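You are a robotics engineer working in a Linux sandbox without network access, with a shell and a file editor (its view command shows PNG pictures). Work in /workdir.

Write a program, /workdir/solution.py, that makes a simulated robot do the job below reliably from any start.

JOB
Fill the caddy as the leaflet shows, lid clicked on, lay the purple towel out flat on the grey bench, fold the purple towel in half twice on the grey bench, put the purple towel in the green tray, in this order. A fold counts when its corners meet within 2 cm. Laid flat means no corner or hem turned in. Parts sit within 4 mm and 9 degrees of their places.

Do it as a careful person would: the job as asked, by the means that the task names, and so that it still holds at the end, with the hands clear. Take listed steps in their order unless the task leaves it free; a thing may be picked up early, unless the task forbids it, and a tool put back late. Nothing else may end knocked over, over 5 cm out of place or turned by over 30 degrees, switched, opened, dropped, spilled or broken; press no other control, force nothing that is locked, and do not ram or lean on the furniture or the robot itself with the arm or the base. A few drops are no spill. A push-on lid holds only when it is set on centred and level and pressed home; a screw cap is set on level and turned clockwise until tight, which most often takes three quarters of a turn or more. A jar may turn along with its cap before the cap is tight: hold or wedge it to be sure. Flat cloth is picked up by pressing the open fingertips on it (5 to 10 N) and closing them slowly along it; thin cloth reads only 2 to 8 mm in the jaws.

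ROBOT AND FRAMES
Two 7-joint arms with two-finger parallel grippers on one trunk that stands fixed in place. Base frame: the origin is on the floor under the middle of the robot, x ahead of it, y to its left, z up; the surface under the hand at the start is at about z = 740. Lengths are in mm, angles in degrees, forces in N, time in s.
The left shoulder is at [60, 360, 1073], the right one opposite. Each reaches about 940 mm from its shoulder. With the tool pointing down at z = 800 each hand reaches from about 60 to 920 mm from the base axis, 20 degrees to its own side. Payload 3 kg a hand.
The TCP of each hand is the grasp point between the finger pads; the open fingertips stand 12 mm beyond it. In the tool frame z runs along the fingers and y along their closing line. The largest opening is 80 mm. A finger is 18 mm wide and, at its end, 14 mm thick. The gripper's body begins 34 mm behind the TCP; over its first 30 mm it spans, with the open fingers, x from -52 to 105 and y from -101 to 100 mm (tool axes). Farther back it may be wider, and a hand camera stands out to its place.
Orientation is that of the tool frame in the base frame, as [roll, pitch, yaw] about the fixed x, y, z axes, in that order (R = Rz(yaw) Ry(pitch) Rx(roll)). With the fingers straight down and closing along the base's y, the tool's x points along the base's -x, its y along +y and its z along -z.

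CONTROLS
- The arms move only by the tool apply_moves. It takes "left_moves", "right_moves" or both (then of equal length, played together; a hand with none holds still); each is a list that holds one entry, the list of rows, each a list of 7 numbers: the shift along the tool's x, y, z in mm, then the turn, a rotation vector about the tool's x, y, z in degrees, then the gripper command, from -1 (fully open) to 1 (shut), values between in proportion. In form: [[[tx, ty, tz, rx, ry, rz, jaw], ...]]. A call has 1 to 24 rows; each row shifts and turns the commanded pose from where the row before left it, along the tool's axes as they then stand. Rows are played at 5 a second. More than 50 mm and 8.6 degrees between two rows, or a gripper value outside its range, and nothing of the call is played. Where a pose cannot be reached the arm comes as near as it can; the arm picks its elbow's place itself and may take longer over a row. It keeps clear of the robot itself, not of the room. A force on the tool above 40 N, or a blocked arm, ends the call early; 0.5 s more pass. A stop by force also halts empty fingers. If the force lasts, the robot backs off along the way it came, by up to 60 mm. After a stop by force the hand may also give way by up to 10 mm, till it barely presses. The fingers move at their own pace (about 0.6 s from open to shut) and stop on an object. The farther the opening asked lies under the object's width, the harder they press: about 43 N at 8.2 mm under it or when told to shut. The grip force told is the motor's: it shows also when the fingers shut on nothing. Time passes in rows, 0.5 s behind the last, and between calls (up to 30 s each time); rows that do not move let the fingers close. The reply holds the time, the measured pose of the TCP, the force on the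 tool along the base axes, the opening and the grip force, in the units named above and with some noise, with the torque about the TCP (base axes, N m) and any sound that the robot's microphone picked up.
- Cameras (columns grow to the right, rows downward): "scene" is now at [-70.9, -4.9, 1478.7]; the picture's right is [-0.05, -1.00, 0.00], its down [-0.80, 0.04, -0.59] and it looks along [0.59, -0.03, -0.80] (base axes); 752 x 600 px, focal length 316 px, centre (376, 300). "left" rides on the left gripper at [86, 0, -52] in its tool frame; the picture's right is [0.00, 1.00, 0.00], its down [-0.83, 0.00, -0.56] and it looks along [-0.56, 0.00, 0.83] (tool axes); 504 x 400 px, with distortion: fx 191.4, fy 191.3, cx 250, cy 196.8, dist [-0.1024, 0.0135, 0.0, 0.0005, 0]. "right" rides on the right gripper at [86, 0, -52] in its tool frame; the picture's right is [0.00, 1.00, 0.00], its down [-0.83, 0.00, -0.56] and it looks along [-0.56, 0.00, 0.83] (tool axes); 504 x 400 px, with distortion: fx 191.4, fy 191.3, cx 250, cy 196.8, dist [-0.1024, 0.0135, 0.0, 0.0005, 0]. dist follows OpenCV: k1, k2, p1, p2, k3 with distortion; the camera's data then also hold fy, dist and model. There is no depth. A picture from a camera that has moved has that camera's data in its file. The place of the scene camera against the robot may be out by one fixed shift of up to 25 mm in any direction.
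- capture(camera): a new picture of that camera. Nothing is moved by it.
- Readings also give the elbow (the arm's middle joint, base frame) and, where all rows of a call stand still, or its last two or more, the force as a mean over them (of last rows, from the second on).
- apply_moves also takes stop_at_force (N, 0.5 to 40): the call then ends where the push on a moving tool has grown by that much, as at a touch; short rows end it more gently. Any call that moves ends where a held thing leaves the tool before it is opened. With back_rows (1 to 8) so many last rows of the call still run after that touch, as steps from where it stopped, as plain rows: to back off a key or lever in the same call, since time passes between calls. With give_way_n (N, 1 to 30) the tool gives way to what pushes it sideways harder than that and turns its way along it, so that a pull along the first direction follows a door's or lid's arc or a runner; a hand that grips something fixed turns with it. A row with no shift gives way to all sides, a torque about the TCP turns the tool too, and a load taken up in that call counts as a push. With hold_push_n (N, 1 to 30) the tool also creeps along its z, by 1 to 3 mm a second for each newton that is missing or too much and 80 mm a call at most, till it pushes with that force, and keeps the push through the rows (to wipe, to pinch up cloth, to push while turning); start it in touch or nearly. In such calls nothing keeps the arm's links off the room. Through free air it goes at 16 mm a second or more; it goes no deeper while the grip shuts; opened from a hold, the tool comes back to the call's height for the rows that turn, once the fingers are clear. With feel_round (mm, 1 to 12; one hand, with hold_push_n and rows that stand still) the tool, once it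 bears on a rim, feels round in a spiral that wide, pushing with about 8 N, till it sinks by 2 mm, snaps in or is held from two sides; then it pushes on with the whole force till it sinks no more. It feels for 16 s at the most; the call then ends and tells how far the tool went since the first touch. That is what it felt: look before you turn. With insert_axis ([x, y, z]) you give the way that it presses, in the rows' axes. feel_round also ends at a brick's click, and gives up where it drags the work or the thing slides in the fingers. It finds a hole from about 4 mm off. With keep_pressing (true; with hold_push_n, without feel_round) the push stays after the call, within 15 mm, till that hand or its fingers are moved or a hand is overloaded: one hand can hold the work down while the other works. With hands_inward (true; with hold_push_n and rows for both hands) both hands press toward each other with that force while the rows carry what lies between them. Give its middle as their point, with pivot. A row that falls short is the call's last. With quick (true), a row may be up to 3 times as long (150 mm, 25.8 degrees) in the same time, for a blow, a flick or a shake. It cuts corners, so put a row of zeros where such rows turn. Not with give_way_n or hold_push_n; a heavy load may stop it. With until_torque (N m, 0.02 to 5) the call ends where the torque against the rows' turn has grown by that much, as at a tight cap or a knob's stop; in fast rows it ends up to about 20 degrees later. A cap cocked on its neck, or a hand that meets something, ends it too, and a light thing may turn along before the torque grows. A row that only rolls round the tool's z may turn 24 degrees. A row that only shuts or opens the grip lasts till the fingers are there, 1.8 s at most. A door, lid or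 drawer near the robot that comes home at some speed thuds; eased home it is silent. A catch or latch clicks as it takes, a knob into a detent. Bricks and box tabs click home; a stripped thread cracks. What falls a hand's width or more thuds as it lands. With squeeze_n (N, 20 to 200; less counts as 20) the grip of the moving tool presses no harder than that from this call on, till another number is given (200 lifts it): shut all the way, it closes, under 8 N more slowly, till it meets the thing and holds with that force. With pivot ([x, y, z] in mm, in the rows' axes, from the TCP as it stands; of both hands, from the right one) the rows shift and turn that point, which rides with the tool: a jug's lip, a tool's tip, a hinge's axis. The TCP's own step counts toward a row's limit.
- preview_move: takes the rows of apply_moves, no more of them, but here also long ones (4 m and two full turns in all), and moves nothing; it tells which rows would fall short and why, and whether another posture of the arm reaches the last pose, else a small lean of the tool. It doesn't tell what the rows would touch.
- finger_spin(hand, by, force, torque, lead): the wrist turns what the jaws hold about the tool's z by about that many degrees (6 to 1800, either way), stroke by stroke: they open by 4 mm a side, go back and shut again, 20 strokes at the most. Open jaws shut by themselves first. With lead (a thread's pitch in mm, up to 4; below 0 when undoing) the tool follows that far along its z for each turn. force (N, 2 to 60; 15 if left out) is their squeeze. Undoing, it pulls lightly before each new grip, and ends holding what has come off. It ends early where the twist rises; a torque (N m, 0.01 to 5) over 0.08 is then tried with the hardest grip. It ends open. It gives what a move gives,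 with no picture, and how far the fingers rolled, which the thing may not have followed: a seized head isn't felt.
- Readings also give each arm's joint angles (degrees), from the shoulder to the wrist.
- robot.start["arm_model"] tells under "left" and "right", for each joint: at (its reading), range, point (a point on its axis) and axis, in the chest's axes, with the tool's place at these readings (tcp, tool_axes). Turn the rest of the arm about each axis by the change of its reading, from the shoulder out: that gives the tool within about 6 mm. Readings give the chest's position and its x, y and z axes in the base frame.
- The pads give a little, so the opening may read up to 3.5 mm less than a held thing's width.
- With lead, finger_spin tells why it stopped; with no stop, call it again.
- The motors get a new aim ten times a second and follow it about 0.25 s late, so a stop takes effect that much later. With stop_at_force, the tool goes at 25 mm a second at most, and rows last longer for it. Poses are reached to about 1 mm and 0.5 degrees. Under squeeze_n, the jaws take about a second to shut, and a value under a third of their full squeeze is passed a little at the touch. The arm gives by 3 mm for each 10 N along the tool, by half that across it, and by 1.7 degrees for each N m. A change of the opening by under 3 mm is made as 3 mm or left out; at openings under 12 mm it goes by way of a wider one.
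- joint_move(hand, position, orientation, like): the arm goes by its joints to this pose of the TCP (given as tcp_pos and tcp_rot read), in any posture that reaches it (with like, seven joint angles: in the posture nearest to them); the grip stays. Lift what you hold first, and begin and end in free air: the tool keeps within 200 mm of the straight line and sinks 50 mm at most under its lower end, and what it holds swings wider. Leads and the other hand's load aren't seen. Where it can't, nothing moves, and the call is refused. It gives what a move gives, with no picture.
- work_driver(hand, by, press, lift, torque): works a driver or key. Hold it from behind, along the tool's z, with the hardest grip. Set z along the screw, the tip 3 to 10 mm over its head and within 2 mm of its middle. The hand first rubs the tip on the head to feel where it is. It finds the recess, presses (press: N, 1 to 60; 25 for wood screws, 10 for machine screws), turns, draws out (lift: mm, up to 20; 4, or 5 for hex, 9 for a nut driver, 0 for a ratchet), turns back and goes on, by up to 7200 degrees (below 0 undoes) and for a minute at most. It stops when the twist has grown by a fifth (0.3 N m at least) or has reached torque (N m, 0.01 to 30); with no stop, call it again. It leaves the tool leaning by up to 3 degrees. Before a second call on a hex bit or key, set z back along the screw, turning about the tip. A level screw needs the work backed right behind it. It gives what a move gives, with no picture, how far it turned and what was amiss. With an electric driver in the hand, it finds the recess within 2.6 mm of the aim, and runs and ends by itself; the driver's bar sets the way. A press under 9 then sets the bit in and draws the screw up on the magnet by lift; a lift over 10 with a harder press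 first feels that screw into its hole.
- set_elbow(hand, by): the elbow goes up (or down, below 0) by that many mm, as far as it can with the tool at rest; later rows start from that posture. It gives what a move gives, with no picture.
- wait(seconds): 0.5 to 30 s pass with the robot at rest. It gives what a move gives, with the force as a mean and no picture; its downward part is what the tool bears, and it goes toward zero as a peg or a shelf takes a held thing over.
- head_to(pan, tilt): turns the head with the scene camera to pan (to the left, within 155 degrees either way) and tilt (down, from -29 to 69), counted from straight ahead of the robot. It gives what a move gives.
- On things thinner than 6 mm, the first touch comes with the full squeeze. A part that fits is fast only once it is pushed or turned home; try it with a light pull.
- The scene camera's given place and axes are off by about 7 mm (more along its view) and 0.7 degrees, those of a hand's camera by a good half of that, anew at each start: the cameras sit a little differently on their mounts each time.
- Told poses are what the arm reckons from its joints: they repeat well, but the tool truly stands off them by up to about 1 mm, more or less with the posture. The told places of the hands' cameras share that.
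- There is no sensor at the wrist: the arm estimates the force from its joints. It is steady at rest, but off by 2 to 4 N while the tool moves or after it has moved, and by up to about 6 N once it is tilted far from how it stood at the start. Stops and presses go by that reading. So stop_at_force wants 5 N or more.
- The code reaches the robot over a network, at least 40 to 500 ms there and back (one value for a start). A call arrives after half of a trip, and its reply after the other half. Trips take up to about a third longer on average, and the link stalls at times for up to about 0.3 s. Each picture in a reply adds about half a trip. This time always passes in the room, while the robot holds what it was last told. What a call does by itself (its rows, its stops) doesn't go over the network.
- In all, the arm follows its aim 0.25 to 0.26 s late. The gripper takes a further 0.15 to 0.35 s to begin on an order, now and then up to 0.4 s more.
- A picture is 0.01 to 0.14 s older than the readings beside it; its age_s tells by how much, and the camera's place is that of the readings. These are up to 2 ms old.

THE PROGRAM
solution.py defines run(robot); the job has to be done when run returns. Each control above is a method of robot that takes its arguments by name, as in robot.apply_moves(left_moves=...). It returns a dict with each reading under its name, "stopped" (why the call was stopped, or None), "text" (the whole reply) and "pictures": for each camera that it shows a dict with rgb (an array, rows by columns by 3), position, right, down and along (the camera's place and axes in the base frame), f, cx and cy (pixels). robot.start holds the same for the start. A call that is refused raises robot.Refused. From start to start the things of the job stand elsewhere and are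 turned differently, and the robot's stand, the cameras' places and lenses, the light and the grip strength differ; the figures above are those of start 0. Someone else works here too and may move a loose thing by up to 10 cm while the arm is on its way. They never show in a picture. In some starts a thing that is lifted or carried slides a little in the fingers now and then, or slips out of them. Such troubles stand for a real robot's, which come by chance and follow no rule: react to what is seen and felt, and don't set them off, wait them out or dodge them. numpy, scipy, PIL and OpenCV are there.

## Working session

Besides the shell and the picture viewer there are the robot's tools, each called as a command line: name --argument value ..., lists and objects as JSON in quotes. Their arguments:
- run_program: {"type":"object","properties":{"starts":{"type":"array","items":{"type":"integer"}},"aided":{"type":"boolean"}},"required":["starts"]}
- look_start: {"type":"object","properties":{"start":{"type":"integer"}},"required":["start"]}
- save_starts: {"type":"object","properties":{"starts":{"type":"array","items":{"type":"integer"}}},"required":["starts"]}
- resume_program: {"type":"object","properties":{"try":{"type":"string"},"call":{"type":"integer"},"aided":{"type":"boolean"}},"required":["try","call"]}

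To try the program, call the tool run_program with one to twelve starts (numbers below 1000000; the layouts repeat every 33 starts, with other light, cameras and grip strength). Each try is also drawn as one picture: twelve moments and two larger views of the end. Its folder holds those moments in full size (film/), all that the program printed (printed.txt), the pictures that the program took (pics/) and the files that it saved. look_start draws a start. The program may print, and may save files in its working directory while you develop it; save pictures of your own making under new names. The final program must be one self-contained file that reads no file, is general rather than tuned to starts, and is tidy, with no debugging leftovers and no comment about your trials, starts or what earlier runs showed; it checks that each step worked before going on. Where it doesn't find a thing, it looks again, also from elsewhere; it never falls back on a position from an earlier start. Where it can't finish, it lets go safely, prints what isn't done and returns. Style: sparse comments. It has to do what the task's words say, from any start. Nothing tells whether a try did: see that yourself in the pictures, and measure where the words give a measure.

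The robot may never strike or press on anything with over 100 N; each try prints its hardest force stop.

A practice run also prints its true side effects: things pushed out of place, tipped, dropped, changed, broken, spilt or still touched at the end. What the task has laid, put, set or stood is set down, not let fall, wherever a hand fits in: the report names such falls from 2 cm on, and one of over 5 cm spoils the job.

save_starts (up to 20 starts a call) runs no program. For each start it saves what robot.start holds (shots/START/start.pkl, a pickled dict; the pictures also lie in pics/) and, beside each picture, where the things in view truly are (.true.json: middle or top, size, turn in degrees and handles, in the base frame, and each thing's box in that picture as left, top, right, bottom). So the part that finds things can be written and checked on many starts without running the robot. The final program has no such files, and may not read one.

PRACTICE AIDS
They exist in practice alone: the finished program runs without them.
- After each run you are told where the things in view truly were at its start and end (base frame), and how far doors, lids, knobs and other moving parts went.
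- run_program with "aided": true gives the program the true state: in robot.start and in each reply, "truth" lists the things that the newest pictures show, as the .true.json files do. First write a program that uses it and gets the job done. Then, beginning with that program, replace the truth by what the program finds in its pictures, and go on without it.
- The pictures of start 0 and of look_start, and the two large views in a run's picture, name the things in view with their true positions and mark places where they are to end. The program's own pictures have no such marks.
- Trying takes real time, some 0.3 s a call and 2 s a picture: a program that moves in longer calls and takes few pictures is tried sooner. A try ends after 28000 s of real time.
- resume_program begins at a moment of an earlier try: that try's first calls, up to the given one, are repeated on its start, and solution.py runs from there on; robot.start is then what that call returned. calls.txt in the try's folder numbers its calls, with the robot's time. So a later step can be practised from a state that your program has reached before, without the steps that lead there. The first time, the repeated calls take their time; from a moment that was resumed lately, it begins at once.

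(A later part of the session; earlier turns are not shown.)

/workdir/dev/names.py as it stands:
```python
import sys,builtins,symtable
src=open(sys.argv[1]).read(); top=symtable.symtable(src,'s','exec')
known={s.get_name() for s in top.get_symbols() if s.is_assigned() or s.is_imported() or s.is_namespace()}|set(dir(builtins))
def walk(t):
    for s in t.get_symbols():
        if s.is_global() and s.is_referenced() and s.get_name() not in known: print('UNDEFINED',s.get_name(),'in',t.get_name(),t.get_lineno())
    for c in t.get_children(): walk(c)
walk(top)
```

```bash
cd /workdir && wc -l src/*.py dev/*.py && cat mk.sh && cat src/10_core.py src/20_rig.py
```

```text
   223 src/10_core.py
   104 src/20_rig.py
   201 src/30_view.py
   180 src/40_room.py
    57 src/45_search.py
    75 src/50_parts.py
   467 src/60_filling.py
   300 src/70_towel.py
    28 src/80_job.py
    46 dev/aid.py
    15 dev/an1.py
    18 dev/b1.py
    35 dev/b2.py
    10 dev/b3.py
    12 dev/b4.py
     9 dev/b5.py
    22 dev/c0.py
    92 dev/c1.py
    57 dev/cal1.py
    14 dev/cam.py
    17 dev/col.py
     9 dev/col2.py
    24 dev/e1.py
    50 dev/e2.py
    22 dev/e3.py
    25 dev/e4.py
    11 dev/f1.py
    17 dev/f2.py
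    11 dev/felt.py
    21 dev/g1.py
     7 dev/guard.py
    12 dev/h1.py
    44 dev/hooks.py
    11 dev/k1.py
    14 dev/k2.py
    17 dev/kin.py
    26 dev/l1.py
   121 dev/lab.py
    12 dev/last.py
    57 dev/lib0.py
    90 dev/lib1.py
    27 dev/m1.py
    37 dev/m2.py
    18 dev/m3.py
    21 dev/m4.py
    30 dev/mock.py
    12 dev/mont.py
     8 dev/names.py
    25 dev/off.py
    21 dev/ov.py
    22 dev/ov1.py
     9 dev/ov2.py
    31 dev/p1.py
    19 dev/p2.py
    14 dev/pv.py
    16 dev/q1.py
    13 dev/q2.py
     9 dev/sh2.py
    36 dev/shapes.py
    22 dev/show.py
    48 dev/sim.py
    23 dev/t1.py
    34 dev/t2.py
    24 dev/t3.py
    33 dev/t4.py
    36 dev/t5.py
    55 dev/th.py
   107 dev/tw.py
    83 dev/tw2.py
    18 dev/v1.py
     8 dev/v2.py
    47 dev/v3.py
    24 dev/v4.py
     8 dev/v5.py
    15 dev/v6.py
    14 dev/v7.py
    10 dev/v8.py
     3 dev/w1.py
    10 dev/w2.py
    20 dev/w3.py
    20 dev/w4.py
  3613 total
#!/bin/bash
cd /workdir; fs=""; for f in "$@"; do fs="$fs dev/$f.py"; done; cat src/*.py dev/aid.py $fs dev/guard.py > solution.py; python3 dev/names.py solution.py && echo built; ls runs | tail -1
"""Fills the manicure caddy, then spreads, folds and puts away the purple towel. Lengths in mm, angles in degrees."""
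import functools
import itertools

import cv2
import numpy as np
from scipy import ndimage
from scipy.spatial import ConvexHull
from scipy.spatial.transform import Rotation

BENCH = 740.0
UP = np.array([0.0, 0.0, 1.0])
TIP = 12.0


class Trouble(Exception):
    """A step cannot be finished."""


class Slip(Exception):
    """What was to be held is not in the fingers."""


def say(*words):
    print(*words, flush=True)


# ---------------------------------------------------------------- geometry

def vec(*parts):
    return np.concatenate(parts, axis=None).astype(float)


def norm(v):
    return float(np.linalg.norm(v))


def unit(v):
    v = np.asarray(v, float)
    return v / max(norm(v), 1e-9)


def across(v):
    return np.array([-v[1], v[0]])


def heading(v):
    return float(np.degrees(np.arctan2(v[1], v[0])))


def toward(angle):
    return np.array([np.cos(np.radians(angle)), np.sin(np.radians(angle))])


def wrap(angle, period=360.0):
    return (angle + period / 2) % period - period / 2


def turn(rotvec):
    return cv2.Rodrigues(np.radians(np.asarray(rotvec, float)))[0]


def turn_of(R):
    sine = np.array([R[2, 1] - R[1, 2], R[0, 2] - R[2, 0], R[1, 0] - R[0, 1]]) / 2
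    cosine = (np.trace(R) - 1) / 2
    if cosine < -0.9:
        return Rotation.from_matrix(R).as_rotvec(degrees=True)
    return np.degrees(np.arctan2(norm(sine), cosine)) * unit(sine)


def yawed(angle):
    return turn([0, 0, angle])


def down(yaw, pitch=0.0, roll=0.0):
    """Tool pointing down with its camera looking towards yaw; pitch lifts the camera's side."""
    return yawed(yaw) @ np.diag([-1.0, 1.0, -1.0]) @ turn([0, pitch, 0]) @ turn([roll, 0, 0])


class Pose:
    def __init__(self, p, R=None):
        self.p = np.array(p, float)
        self.R = np.eye(3) if R is None else np.array(R, float)

    def __mul__(self, other):
        return Pose(self.p + self.R @ other.p, self.R @ other.R)

    def __call__(self, points):
        return np.asarray(points, float) @ self.R.T + self.p

    def inv(self):
        return Pose(-self.R.T @ self.p, self.R.T)

    def shifted(self, by):
        return Pose(self.p + by, self.R)

    def at_height(self, z):
        return Pose(vec(self.p[:2], z), self.R)

    def nudged(self, step):
        return Pose(self.p + step[:3], turn(step[3:]) @ self.R)

    def offset_to(self, other):
        return vec(other.p - self.p, turn_of(other.R @ self.R.T))

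    def steps_to(self, other, n):
        whole = self.offset_to(other)
        return [self.nudged(whole * (i + 1) / n) for i in range(n)]

    def count_to(self, other, mm, degrees):
        whole = self.offset_to(other)
        return int(max(1, np.ceil(norm(whole[:3]) / mm), np.ceil(norm(whole[3:]) / degrees)))

    @property
    def tilt(self):
        return float(np.degrees(np.arccos(np.clip(self.R[2, 2], -1, 1))))


def ring(radius, z, count=32):
    angles = np.arange(count) * 2 * np.pi / count
    return np.c_[radius * np.cos(angles), radius * np.sin(angles), np.full(count, z)]


def lathe(*profile):
    return np.vstack([ring(radius, z) for z, radius in profile])


def cuboid(half_x, half_y, *levels):
    return np.array([[x, y, z] for z in levels for x, y in ((half_x, half_y), (-half_x, half_y), (-half_x, -half_y), (half_x, -half_y))], float)


def lattice(*spans, step=7.0):
    axes = [np.linspace(low, high, int(np.ceil(abs(high - low) / step)) + 1) for low, high in spans]
    return np.stack(np.meshgrid(*axes), -1).reshape(-1, len(spans))


def hull_order(points):
    return cv2.convexHull(np.ascontiguousarray(points[:, :2], np.float32), returnPoints=False)[:, 0]


# ---------------------------------------------------------------- arms

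class Chain:
    """Kinematics of one arm, for choosing postures and foreseeing where its elbow goes."""

    def __init__(self, model, chest):
        self.zero = np.array(model["at"], float)
        self.limits = np.array(model["range"], float)
        self.points = np.array(model["point"], float) + chest
        self.axes = np.array([unit(a) for a in model["axis"]])
        self.tool = Pose(np.array(model["tcp"]) + chest, Rotation.from_matrix(np.array(model["tool_axes"]).T).as_matrix())
        self.shoulder = self.points[0]
        self.side = np.sign(self.shoulder[1])

    def forward(self, q):
        R, t = np.eye(3), np.zeros(3)
        points, axes = np.empty((7, 3)), np.empty((7, 3))
        for i in range(7):
            points[i], axes[i] = R @ self.points[i] + t, R @ self.axes[i]
            step = turn(axes[i] * (q[i] - self.zero[i]))
            R, t = step @ R, step @ (t - points[i]) + points[i]
        return Pose(t, R) * self.tool, points, axes

    def converge(self, q, goal, inward=None, rounds=2):
        """Smallest joint change to a pose; with inward, the elbow also stands that far in from the arm's plane."""
        q = np.array(q, float)
        side = vec(-self.side * across(unit(goal.p[:2] - self.shoulder[:2])), 0)
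        for _ in range(rounds):
            tool, points, axes = self.forward(q)
            error = tool.offset_to(goal)
            jacobian = np.vstack([np.radians(np.cross(axes, tool.p - points).T), axes.T])
            if inward is not None:
                row = np.radians(np.cross(axes, points[3] - points) @ side) * (np.arange(7) < 3)
                jacobian = np.vstack([jacobian, row])
                error = vec(error, inward - (points[3] - self.shoulder) @ side)
            if norm(error) < 0.05:
                break
            step = jacobian.T @ np.linalg.solve(jacobian @ jacobian.T + 1e-3 * np.eye(len(error)), error)
            q += step * min(1.0, 25 / np.abs(step).max())
        return q, norm(error)

    def posture(self, goal, inward):
        reach = goal.p[:2] - self.shoulder[:2]
        bearing = heading(reach)
        facing = heading(np.cross(goal.R[:, 1], UP))
        lean = np.clip((norm(reach) - 450) / 5, -30, 50)
        swing = np.degrees(np.arcsin(min(inward / 330, 1)))
        sense = np.sign(self.axes[0, 2])
        roll = (-self.side * -1 * (facing - bearing) + 209) % 360 - 209
        first = np.degrees(np.arctan2(swing, lean)) if swing else 0.0
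        seeds = [[sense * bearing, lean, 0, 130, 0, 45, roll]]
        if swing:
            fold = wrap(first, 180)
            seeds.insert(0, [sense * bearing + fold, np.hypot(lean, swing) * (1 if abs(first) <= 90 else -1), -fold, 130, 0, 45, roll])
        found = []
        for seed in seeds:
            q, error = self.converge(seed, goal, inward, 14)
            q[6] = (q[6] + 225) % 360 - 225
            if error < 0.5 and self.slack(q) > 0:
                found.append(q)
        return max(found, key=self.slack) if found else None

    def slack(self, q):
        return float(np.minimum(q - self.limits[:, 0], self.limits[:, 1] - q).min())

    def follow(self, q, poses):
        """The postures passed through on straight moves to these poses; None where that fails."""
        here, passed = self.forward(q)[0], [np.array(q, float)]
        for pose in poses:
            for step in here.steps_to(pose, here.count_to(pose, 40, 15)):
                q, error = self.converge(q, step, rounds=3)
                if error > 3:
                    return None
                passed.append(q)
            here = pose
        return passed

    def outermost(self, q):
        """The least y that the arm's links take up."""
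        _, points, axes = self.forward(q)
        elbow = points[3, 1] - 75 * abs(axes[3, 1]) - 60
        wrist = points[4, 1] - 70 * abs(axes[5, 1]) - 55
        return min(elbow, wrist, points[6, 1] - 60)


class Hand:
    def __init__(self, rig, name):
        self.rig, self.name = rig, name
        self.chain = rig.chains[name]
        self.aim = self.pose
        self.opening = 80.0 if self.gap > 78 else self.gap if self.grip < 5 else 0.0
        self.mount = np.zeros(6)
        self.load = np.empty((0, 3))

    def reading(self, key):
        return np.array(self.rig.state[f"{self.name}_{key}"], float)

    @property
    def pose(self):
        return Pose(self.reading("tcp_pos"), Rotation.from_euler("xyz", self.reading("tcp_rot"), degrees=True).as_matrix())

    @property
    def yaw(self):
        return heading(np.cross(self.aim.R[:, 1], UP))

    @property
    def gap(self):
        return float(self.reading("finger_gap"))

    @property
    def grip(self):
        return float(self.reading("grasp_force"))

    @property
    def force(self):
        return self.reading("wrist_force")

    @property
    def joints(self):
        return self.reading("joint angles")

    def move(self, *stations, **options):
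        return self.rig.move({self: stations}, **options)

    def jaws(self, *openings, **options):
        return self.rig.move({self: [(self.aim, opening) for opening in openings]}, **options)

    def settle(self, goal, within=0.6):
        """Works off what friction in the joints leaves of a move."""
        for _ in range(4):
            error = self.pose.offset_to(goal)
            if norm(error[:2]) < within and abs(error[2]) < 2 * within and norm(error[3:]) < within:
                break
            self.move(self.aim.nudged(0.6 * error))

    def look(self):
        return View(self.rig.call("capture", camera=self.name)["pictures"][self.name], self, self.pose, self.gap)

    def swing(self, goal, like):
        rotation = Rotation.from_matrix(goal.R).as_euler("xyz", degrees=True)
        try:
            reply = self.rig.call("joint_move", hand=self.name, position=goal.p.tolist(), orientation=rotation.tolist(), like=like.tolist())
        except self.rig.robot.Refused:
            return None
        self.aim = self.pose if reply["stopped"] else goal
        return reply


class Rig:
    def __init__(self, robot):
        self.robot, self.state = robot, robot.start
        chest = np.array(self.state["chest position"], float)
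        self.chains = {name: Chain(self.state["arm_model"][name], chest) for name in ("left", "right")}
        self.left, self.right = Hand(self, "left"), Hand(self, "right")

    def call(self, control, **arguments):
        reply = getattr(self.robot, control)(**arguments)
        if "left_tcp_pos" in reply:
            self.state = reply
        return reply

    def move(self, ways, mm=45.0, degrees=8.0, **options):
        """Leads hands through stations in step; a station is a pose, or a pose and an opening."""
        plans = {hand: [(hand.aim, hand.opening)] for hand in ways}
        for stations in zip(*ways.values()):
            goals = [s if isinstance(s, tuple) else (s, plans[hand][-1][1]) for hand, s in zip(ways, stations)]
            count = max(plans[hand][-1][0].count_to(goal[0], mm, degrees) for hand, goal in zip(ways, goals))
            for plan, (pose, opening) in zip(plans.values(), goals):
                plan += zip(plan[-1][0].steps_to(pose, count), np.linspace(plan[-1][1], opening, count + 1)[1:])
        heard = ""
        for first in range(0, len(plan) - 1, 24):
            rows = {}
            for hand, plan in plans.items():
                part = plan[first:first + 25]
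                steps = [(before.inv() * after, opening) for (before, _), (after, opening) in zip(part, part[1:])]
                rows[f"{hand.name}_moves"] = [[vec(s.p, turn_of(s.R), np.clip(1 - opening / 40, -1, 1)).round(4).tolist() for s, opening in steps]]
                hand.aim, hand.opening = part[-1]
            reply = self.call("apply_moves", **rows, **options)
            heard += reply["text"]
            for hand in ways:
                if reply["stopped"]:
                    hand.aim = hand.pose
                elif "hold_push_n" in options:
                    hand.aim = Pose(hand.pose([0, 0, 0.3 * options["hold_push_n"]]), hand.aim.R)
            if reply["stopped"]:
                break
        return dict(reply, text=heard)
```

```bash
cd /workdir && cat src/30_view.py src/40_room.py
```

```text
# ---------------------------------------------------------------- pictures

# Hue and saturation, or a range of saturations.
COLOURS = {"wood": (36, 0.47), "cream": (22, 0.14), "white": (45, 0.05), "leaf": (122, 0.19), "mint": (142, 0.28), "amber": (38, 0.66),
           "pink": (338, 0.18), "maroon": (5, 0.28), "red": (347, 0.60), "blue": (216, 0.28, 0.65)}
PALE = ("cream", "white")


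class Piece:
    """A convex piece of a thing, or a flat mark on it."""

    def __init__(self, points, colour=None):
        self.points, self.colour = points, colour
        self.solid = np.ptp(points[:, 2]) > 0.5
        if self.solid:
            self.faces = np.unique(ConvexHull(points).equations.round(3), axis=0)

    def hides(self, pose, eye, points):
        back = pose.inv()
        eye = back(eye)
        rays = back(points) - eye
        lengths = np.linalg.norm(rays, axis=1)
        slope = rays / lengths[:, None] @ self.faces[:, :3].T
        cuts = -(self.faces[:, :3] @ eye + self.faces[:, 3]) / np.where(slope == 0, 1e-9, slope)
        enter, leave = np.where(slope < 0, cuts, 0).max(1), np.where(slope >= 0, cuts, np.inf).min(1)
        return (enter < leave) & (enter < lengths - 4)


FINGER = [Piece(cuboid(9, 7, -9, 11) + [0, 7, 0]), Piece(np.vstack([cuboid(9, 7, -6) + [0, 10, 0], cuboid(11, 10, -26, -36) + [0, 17, 0]]))]
PALM = Piece(cuboid(21, 130, -35, -70))


class View:
    """One picture of a hand camera. The hand's mount correction is applied to its told place."""

    def __init__(self, picture, hand, tool, gap):
        self.hand, self.tool = hand, tool
        self.told = Pose(picture["position"], Rotation.from_matrix(np.array([picture[k] for k in ("right", "down", "along")]).T).as_matrix())
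        self.matrix = np.array([[picture["f"], 0, picture["cx"]], [0, picture.get("fy", picture["f"]), picture["cy"]], [0, 0, 1]], float)
        self.dist = np.array(picture.get("dist", np.zeros(5)), float)
        self.gripper = [(PALM, tool)] + [(piece, tool * Pose([0, side * gap / 2, 0], yawed(90 - 90 * side))) for side in (1, -1) for piece in FINGER]
        rgb = cv2.GaussianBlur(picture["rgb"].astype(np.float32), (0, 0), 0.6)
        self.rgb = rgb * self.white_balance(rgb)
        self.hue, self.sat, self.val = cv2.split(cv2.cvtColor(cv2.GaussianBlur(self.rgb, (0, 0), 0.7) / 255, cv2.COLOR_RGB2HSV))
        self.maps = {}

    @staticmethod
    def white_balance(rgb):
        """Takes the commonest near-neutral tint for grey."""
        samples = rgb[:260:4, ::4].reshape(-1, 3) + 1
        tints = np.log(samples) - np.log(samples).mean(1, keepdims=True)
        grey = np.zeros(3)
        for spread in (0.25, 0.12, 0.07):
            weights = np.exp(-((tints - grey) ** 2).sum(1) / spread ** 2) * (samples.mean(1) > 25) + 1e-9
            grey = weights @ tints / weights.sum()
        return np.exp(-grey).astype(np.float32)

    def likeness(self, colour):
        if colour not in self.maps:
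            hue, *depths = COLOURS[colour]
            angle, sat = np.radians(self.hue - hue), np.clip(self.sat, depths[0], depths[-1])
            depth, tint = self.sat * np.cos(angle) - sat, self.sat * np.sin(angle)
            self.maps[colour] = 1 / (1 + ((depth / (0.05 + 0.27 * sat)) ** 2 + (tint / (0.045 + 0.12 * sat)) ** 2) ** 2)
        return self.maps[colour]

    def camera(self, mount=None):
        mount = self.hand.mount if mount is None else mount
        return self.told * Pose(mount[:3], turn(mount[3:]))

    def rays(self, points, mount=None):
        local = self.camera(mount).inv()(points)
        return np.clip(local[..., :2] / np.maximum(local[..., 2:], 1), -2.5, 2.5)

    def pixels(self, points, mount=None):
        x, y = np.moveaxis(self.rays(points, mount), -1, 0)
        k1, k2, p1, p2, k3 = self.dist
        r = x * x + y * y
        gain = 1 + r * (k1 + r * (k2 + r * k3))
        x, y = x * gain + 2 * p1 * x * y + p2 * (r + 2 * x * x), y * gain + p1 * (r + 2 * y * y) + 2 * p2 * x * y
        return np.stack([x, y], -1) * self.matrix.diagonal()[:2] + self.matrix[:2, 2]

    def on_level(self, pixels, z):
        flat = cv2.undistortPointsIter(np.asarray(pixels, float).reshape(-1, 1, 2), self.matrix, self.dist, None, None, (3, 30, 1e-4))[:, 0]
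        camera = self.camera()
        rays = np.c_[flat, np.ones(len(flat))] @ camera.R.T
        return (camera.p + rays * ((z - camera.p[2]) / np.minimum(rays[:, 2:], -0.05)))[:, :2]

    @staticmethod
    def sample(image, pixels):
        return cv2.remap(np.asarray(image, np.float32), np.asarray(pixels, np.float32), None, cv2.INTER_LINEAR, borderMode=cv2.BORDER_REPLICATE)

    def shows(self, points, screens=()):
        """Which points are in the picture, and not behind the gripper or the screens."""
        pixels, eye = self.pixels(points), self.camera().p
        seen = np.all((pixels > 3) & (pixels < np.array(self.val.shape[::-1]) - 4), axis=-1)
        for piece, pose in [*self.gripper, *screens]:
            seen &= ~piece.hides(pose, eye, points)
        return seen

    def coloured(self, hue, spread, sat=0.25, val=0.08):
        return (np.abs(wrap(self.hue - hue)) < spread) & (self.sat > sat) & (self.val > val)

    def contour(self, piece, pose, screens):
        """Visible points on a piece's outline, with the outward directions in the picture."""
        corners = pose(piece.points)
        corners = corners[hull_order(self.rays(corners))]
        corners = np.vstack([corners, corners[:1]])
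        run = vec(0, np.cumsum(np.linalg.norm(np.diff(self.pixels(corners), axis=0), axis=1) + 1e-6))
        count = int(np.clip(run[-1] / 3, 12, 110))
        stations = (np.arange(count) + 0.5) * run[-1] / count
        points, ahead = (np.stack([np.interp(at, run, axis) for axis in corners.T], 1) for at in (stations, stations + 0.2))
        tangent = self.pixels(ahead) - self.pixels(points)
        normals = tangent[:, ::-1] * [1, -1] / (np.linalg.norm(tangent, axis=1, keepdims=True) + 1e-9)
        margin = 1.2 * normals @ self.camera().R[:, :2].T
        screens = [screen for screen in screens if screen[0] is not piece]
        seen = self.shows(np.vstack([points + margin, points - margin]), screens).reshape(2, -1).all(0)
        return points[seen], normals[seen], count

    def edges(self, piece, points, normals, reach):
        """Along each normal: how far off the likeliest edge of the piece lies, in pixels, and how well it fits."""
        span = np.ceil(np.clip(reach * self.matrix[0, 0] / norm(points.mean(0) - self.camera().p), 1.5, 14))
        steps = np.arange(-span - 2, span + 2.1, 0.5)
        lines = self.pixels(points)[:, None] + normals[:, None] * steps[:, None]
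        sideways = normals[:, None, ::-1] * [1, -1]
        profile = np.log(sum(self.sample(self.rgb, lines + k * sideways) for k in (-1, 0, 1)) / 3 + 12)
        change = profile[:, :-8] - profile[:, 8:]
        merit = np.minimum(np.linalg.norm(change, axis=2) / 0.22, 1)
        if piece.colour:
            inside = self.sample(self.likeness(piece.colour), lines)
            merit *= inside[:, :-8] * (change.sum(2) > 0 if piece.colour in PALE else 1 - 0.6 * inside[:, 8:])
        profile = np.exp(profile)
        slope = np.linalg.norm(profile[:, 2:] - profile[:, :-2], axis=2)
        before, here, after = slope[:, 2:-4], slope[:, 3:-3], slope[:, 4:-2]
        peaks = (here >= before) & (here >= after)
        ranks = peaks * merit * np.sqrt(here) * np.exp(-(steps[4:-4] / span) ** 2)
        best = np.arange(len(points)), ranks.argmax(1)
        shift = 0.25 * (before - after)[best] / np.minimum((before + after - 2 * here)[best], -1e-6)
        return steps[4:-4][best[1]] + np.clip(shift, -0.5, 0.5), merit[best] * peaks[best]


def blobs(mask, least):
    labels, count = ndimage.label(mask)
    sizes = np.bincount(labels.ravel(), minlength=count + 1)
    return [labels == i for i in np.argsort(-sizes) if i and sizes[i] >= least]


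def outline(mask):
    contours = cv2.findContours(mask.astype(np.uint8), cv2.RETR_EXTERNAL, cv2.CHAIN_APPROX_NONE)[0]
    return max(contours, key=len)[:, 0].astype(float)


def area(polygon):
    return float(cv2.contourArea(np.asarray(polygon, np.float32)))


def fit(pieces, pose, views, spread, screens=(), anchor=None, reaches=(6, 3, 1.5, 1), calibrate=False):
    """Draws a thing's outlines onto the edges in the views. Returns its pose and the share of the outline that was found.

    spread is how far it may move along and about the anchor's axes; calibrate corrects the camera's mount too."""
    anchor = anchor or Pose(pose.p)
    hand, local = views[0].hand, anchor.inv() * pose
    spread = vec(spread, [4, 4, 4, 0.4, 0.4, 0.4] if calibrate else [])
    x, score = vec(np.zeros(6), hand.mount if calibrate else []), 0.0

    def placed(x):
        return anchor * Pose(x[:3], turn(x[3:6])) * local

    for reach in reaches:
        pose, seen, merits, whole = placed(x), [], [], 0
        hiding = [*screens, *((piece, pose) for piece in pieces if piece.solid)]
        for view in views:
            found = []
            for piece in pieces:
                points, normals, count = view.contour(piece, pose, hiding)
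                whole += count
                if len(points):
                    offsets, merit = view.edges(piece, points, normals, reach)
                    found.append(np.c_[pose.inv()(points), normals, view.pixels(points) + normals * offsets[:, None]])
                    merits.append(merit)
            if found:
                seen.append((view, np.vstack(found)))
        if not seen:
            return pose, 0.0

        def misses(x):
            return np.hstack([((view.pixels(placed(x)(found[:, :3]), x[6:] if calibrate else None) - found[:, 5:]) * found[:, 3:5]).sum(1)
                              for view, found in seen])

        merit, miss = np.hstack(merits), misses(x)
        slopes = np.stack([(misses(x + 0.01 * e) - miss) / 0.01 for e in np.eye(len(x))], 1)
        step = np.zeros(len(x))
        for tolerance in (reach + 0.5, 0.5 * reach + 0.4, 0.3 * reach + 0.4, 0.2 * reach + 0.4):
            weighted = slopes.T * (merit / (1 + ((miss + slopes @ step) / tolerance) ** 2))
            step = -np.linalg.solve(weighted @ slopes + np.diag(spread ** -2), weighted @ miss + x / spread ** 2)
        x = x + step
        score = float((merit * (np.abs(miss + slopes @ step) < 1.5)).sum() / max(len(merit), 0.3 * whole))
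        if calibrate:
            hand.mount = x[6:]
    return placed(x), score


# ---------------------------------------------------------------- keeping clear

GRIPPER_BODY = np.vstack([lattice((-24, 24), (-102, 102), (-34, -34)), lattice((-31, 31), (-102, 102), (-62, -62)),
                          lattice((-54, -26), (-20, 20), (-44, -44)), lattice((70, 110), (-20, 20), (-43, -43)),
                          lattice((30, 112), (-20, 20), (-68, -68)), lattice((-54, -54), (-20, 20), (-90, -50)), ring(52, -100), ring(60, -150), ring(55, -240)])
TAME, CRAMPED = 40.0, 200.0


@functools.lru_cache(64)
def gripper_points(opening):
    finger = np.vstack([lattice((-w, w), (0, thick), (z, z), step=5) for z, w, thick in ((TIP, 9, 14), (-8, 11, 17), (-28, 13, 26))])
    finger[:, 1] += opening / 2
    return np.vstack([finger, finger * [1, -1, 1], GRIPPER_BODY])


def body_of(hand):
    return np.vstack([gripper_points(hand.opening), hand.load])


class Prism:
    """The space under some points."""

    def __init__(self, points):
        self.hull = points[hull_order(points), :2]
        self.top = float(points[:, 2].max())
        self.centre = self.hull.mean(0)
        self.radius = float(np.linalg.norm(self.hull - self.centre, axis=1).max())
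        sides = [unit(across(a - b)) for a, b in zip(self.hull, np.roll(self.hull, -1, 0))]
        self.normals = np.array(sides + [toward(angle) for angle in range(0, 360, 45)])
        self.offsets = (self.hull @ self.normals.T).max(0)

    def aside(self, points):
        return (self.normals @ points[:, :2].T - self.offsets[:, None]).max(0)

    def near(self, points, within):
        return points[(np.abs(points[:, 0] - self.centre[0]) < self.radius + within) & (np.abs(points[:, 1] - self.centre[1]) < self.radius + within)]

    def distance(self, points, most=30.0):
        points = self.near(points[points[:, 2] < self.top + most], most)
        return float(np.maximum(self.aside(points), points[:, 2] - self.top).min(initial=most))


class Room:
    """What is known to stand about, and ways for the hands that keep clear of it."""

    def __init__(self, rig):
        self.rig = rig
        right = rig.right
        self.wall = min(-540.0, right.pose(gripper_points(80))[:, 1].min() - 15, right.chain.outermost(right.joints) - 15)
        self.floors, self.seen = {}, {}
        self.things = {"robot": [Prism(ring(70, 1150) + vec(chain.shoulder[:2], 0)) for chain in rig.chains.values()]}

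    def note(self, thing, pose):
        thing.pose = pose
        solids = [piece for piece in thing.pieces if piece.solid]
        self.seen[thing.name] = [(piece, pose) for piece in solids]
        self.things[thing.name] = [Prism(pose(piece.points)) for piece in solids]

    def forget(self, name):
        self.things.pop(name, None)
        self.seen.pop(name, None)

    def screens(self, *but):
        return [screen for name, screens in self.seen.items() if name not in but for screen in screens]

    def level(self, places):
        """The height of what a thing at these places would lie on."""
        return np.max([np.full(len(places), BENCH)] + [(floor.aside(places) < 0) * floor.top for floor in self.floors.values()], axis=0)

    def obstacles(self, but=()):
        return [prism for name, prisms in self.things.items() if name not in but for prism in prisms]

    def clearance(self, points, but=(), wall=True):
        if points[:, 2].min() < BENCH + 1 or any(floor.distance(points, 2) < 1 for floor in self.floors.values()):
            return -1.0
        return min([points[:, 1].min() - self.wall - 4 if wall else 30] + [prism.distance(points) for prism in self.obstacles(but)])

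    def headroom(self, poses, hand, margin, but=()):
        """The lowest height at which the tool can pass over these poses; infinite if it would meet the wall."""
        body = body_of(hand)
        way = poses[:1] + [step for a, b in zip(poses, poses[1:]) for step in a.steps_to(b, a.count_to(b, 12, 6))]
        points = np.vstack([pose.at_height(0)(body) for pose in way])
        if points[:, 1].min() < min(self.wall + 5, poses[0](body)[:, 1].min() - 1 if poses[1:] else np.inf):
            return np.inf
        height = BENCH + margin - points[:, 2].min()
        for prism in self.obstacles(but) + list(self.floors.values()):
            near = prism.near(points, 10)
            height = max(height, prism.top + margin - near[prism.aside(near) < 10, 2].min(initial=np.inf))
        return height

    def twist(self, hand, postures):
        """How contorted and cramped the arm gets in these postures; infinite if it cannot take them or would touch the wall."""
        chain = hand.chain
        if postures is None:
            return np.inf
        slack, space = min(map(chain.slack, postures)), min(map(chain.outermost, postures)) - self.wall
        if slack < min(0, chain.slack(hand.joints) - 0.3) or space < min(0, chain.outermost(hand.joints) - self.wall - 2):
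            return np.inf
        return max(max(abs(q[2]), abs(q[4]) - 55) for q in postures) + CRAMPED * (slack < 1.5 or space < 12)

    def posture_for(self, hand, poses):
        """The least contorted posture from which these poses can be passed, and its twist."""
        best = None, np.inf
        for inward in (0, 60, 120, 220):
            q = hand.chain.posture(poses[0], inward)
            if q is not None and best[1] > abs(q[2]):
                best = min(best, (q, self.twist(hand, hand.chain.follow(q, poses[1:]))), key=lambda one: one[1])
            if best[1] < TAME:
                break
        return best

    def straight_way(self, hand, goal, then, limit, margin, but):
        start = hand.aim
        for bends in ([], [Pose(start.p, goal.R)], [Pose(goal.p, start.R)]):
            height = self.headroom([start, *bends, goal], hand, margin, but)
            if height < np.inf:
                way = [pose.at_height(max(height, pose.p[2])) for pose in (start, *bends, goal)] + [goal]
                if self.twist(hand, hand.chain.follow(hand.joints, way + then)) < limit:
                    return way
        return None

    def swings(self, hand, goal, then, limit, margin, but):
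        """Ways by the joints: the pose to rise to, the pose over the goal, and the posture there."""
        chain = hand.chain
        height = max(self.headroom([hand.aim] * 2, hand, margin, but), self.headroom([goal], hand, margin, but))
        for lifts in ((0, 0), (45, 45), (100, 100), (160, 160), (160, 45), (45, 160)) if height < np.inf else ():
            risen, over = (pose.at_height(max(height + lift, pose.p[2])) for pose, lift in zip((hand.aim, goal), lifts))
            rise, (q, twist) = chain.follow(hand.joints, [risen]), self.posture_for(hand, [over, goal, *then])
            if rise is not None and twist < limit:
                sweep = np.linspace(rise[-1], q, 30)
                if all(self.clearance(chain.forward(p)[0](body_of(hand)), but, False) > 0.7 * margin for p in sweep):
                    yield risen, over, q

    def travel(self, hand, goal, then=(), margin=25.0, but=(), mm=45.0, insist=True):
        """Goes up, over and down to a pose, in a posture from which the poses in then can be reached."""
        for limit in (TAME, CRAMPED, 2 * CRAMPED):
            way = self.straight_way(hand, goal, list(then), TAME if limit < 2 * CRAMPED else limit, margin, but)
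            if way:
                return hand.move(*way, mm=mm)
            for risen, over, q in self.swings(hand, goal, then, limit, margin, but):
                if hand.move(risen, mm=mm)["stopped"]:
                    return None
                reply = hand.swing(over, q)
                if reply:
                    return reply if reply["stopped"] else hand.move(goal, mm=mm)
        if insist and self.posture_for(hand, [goal, *then])[0] is not None and self.withdraw(hand):
            return self.travel(hand, goal, then, margin, but, mm, False)
        raise Trouble(f"the {hand.name} hand cannot reach {goal.p.round()}")

    def withdraw(self, hand):
        """Rises and takes an easy posture high over the bench."""
        rest = Pose(hand.chain.shoulder + [420, -90 * hand.chain.side, -20], down(0))
        for height in (BENCH + 230, BENCH + 300):
            hand.move(hand.aim.at_height(max(height, hand.aim.p[2])))
            hand.aim = hand.pose
            if hand.swing(rest, hand.chain.posture(rest, 0)):
                return True
        return False

    def park(self, hand):
        self.travel(hand, Pose([430, hand.chain.side * 340, 1040], down(0)))

    def look_from(self, hand, poses):
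        """Takes a picture from the first of these poses that can be reached, or from higher up."""
        for pose in poses:
            height = self.headroom([pose], hand, 15)
            if height < np.inf:
                try:
                    self.travel(hand, pose.at_height(max(height, pose.p[2])), margin=15)
                except Trouble:
                    continue
                return hand.look()
        raise Trouble(f"the {hand.name} hand cannot get to a place to look from")


def eye_at(point, R):
    """The tool's pose that brings its camera to this point."""
    return Pose(point - R @ [86, 0, -52], R)
```

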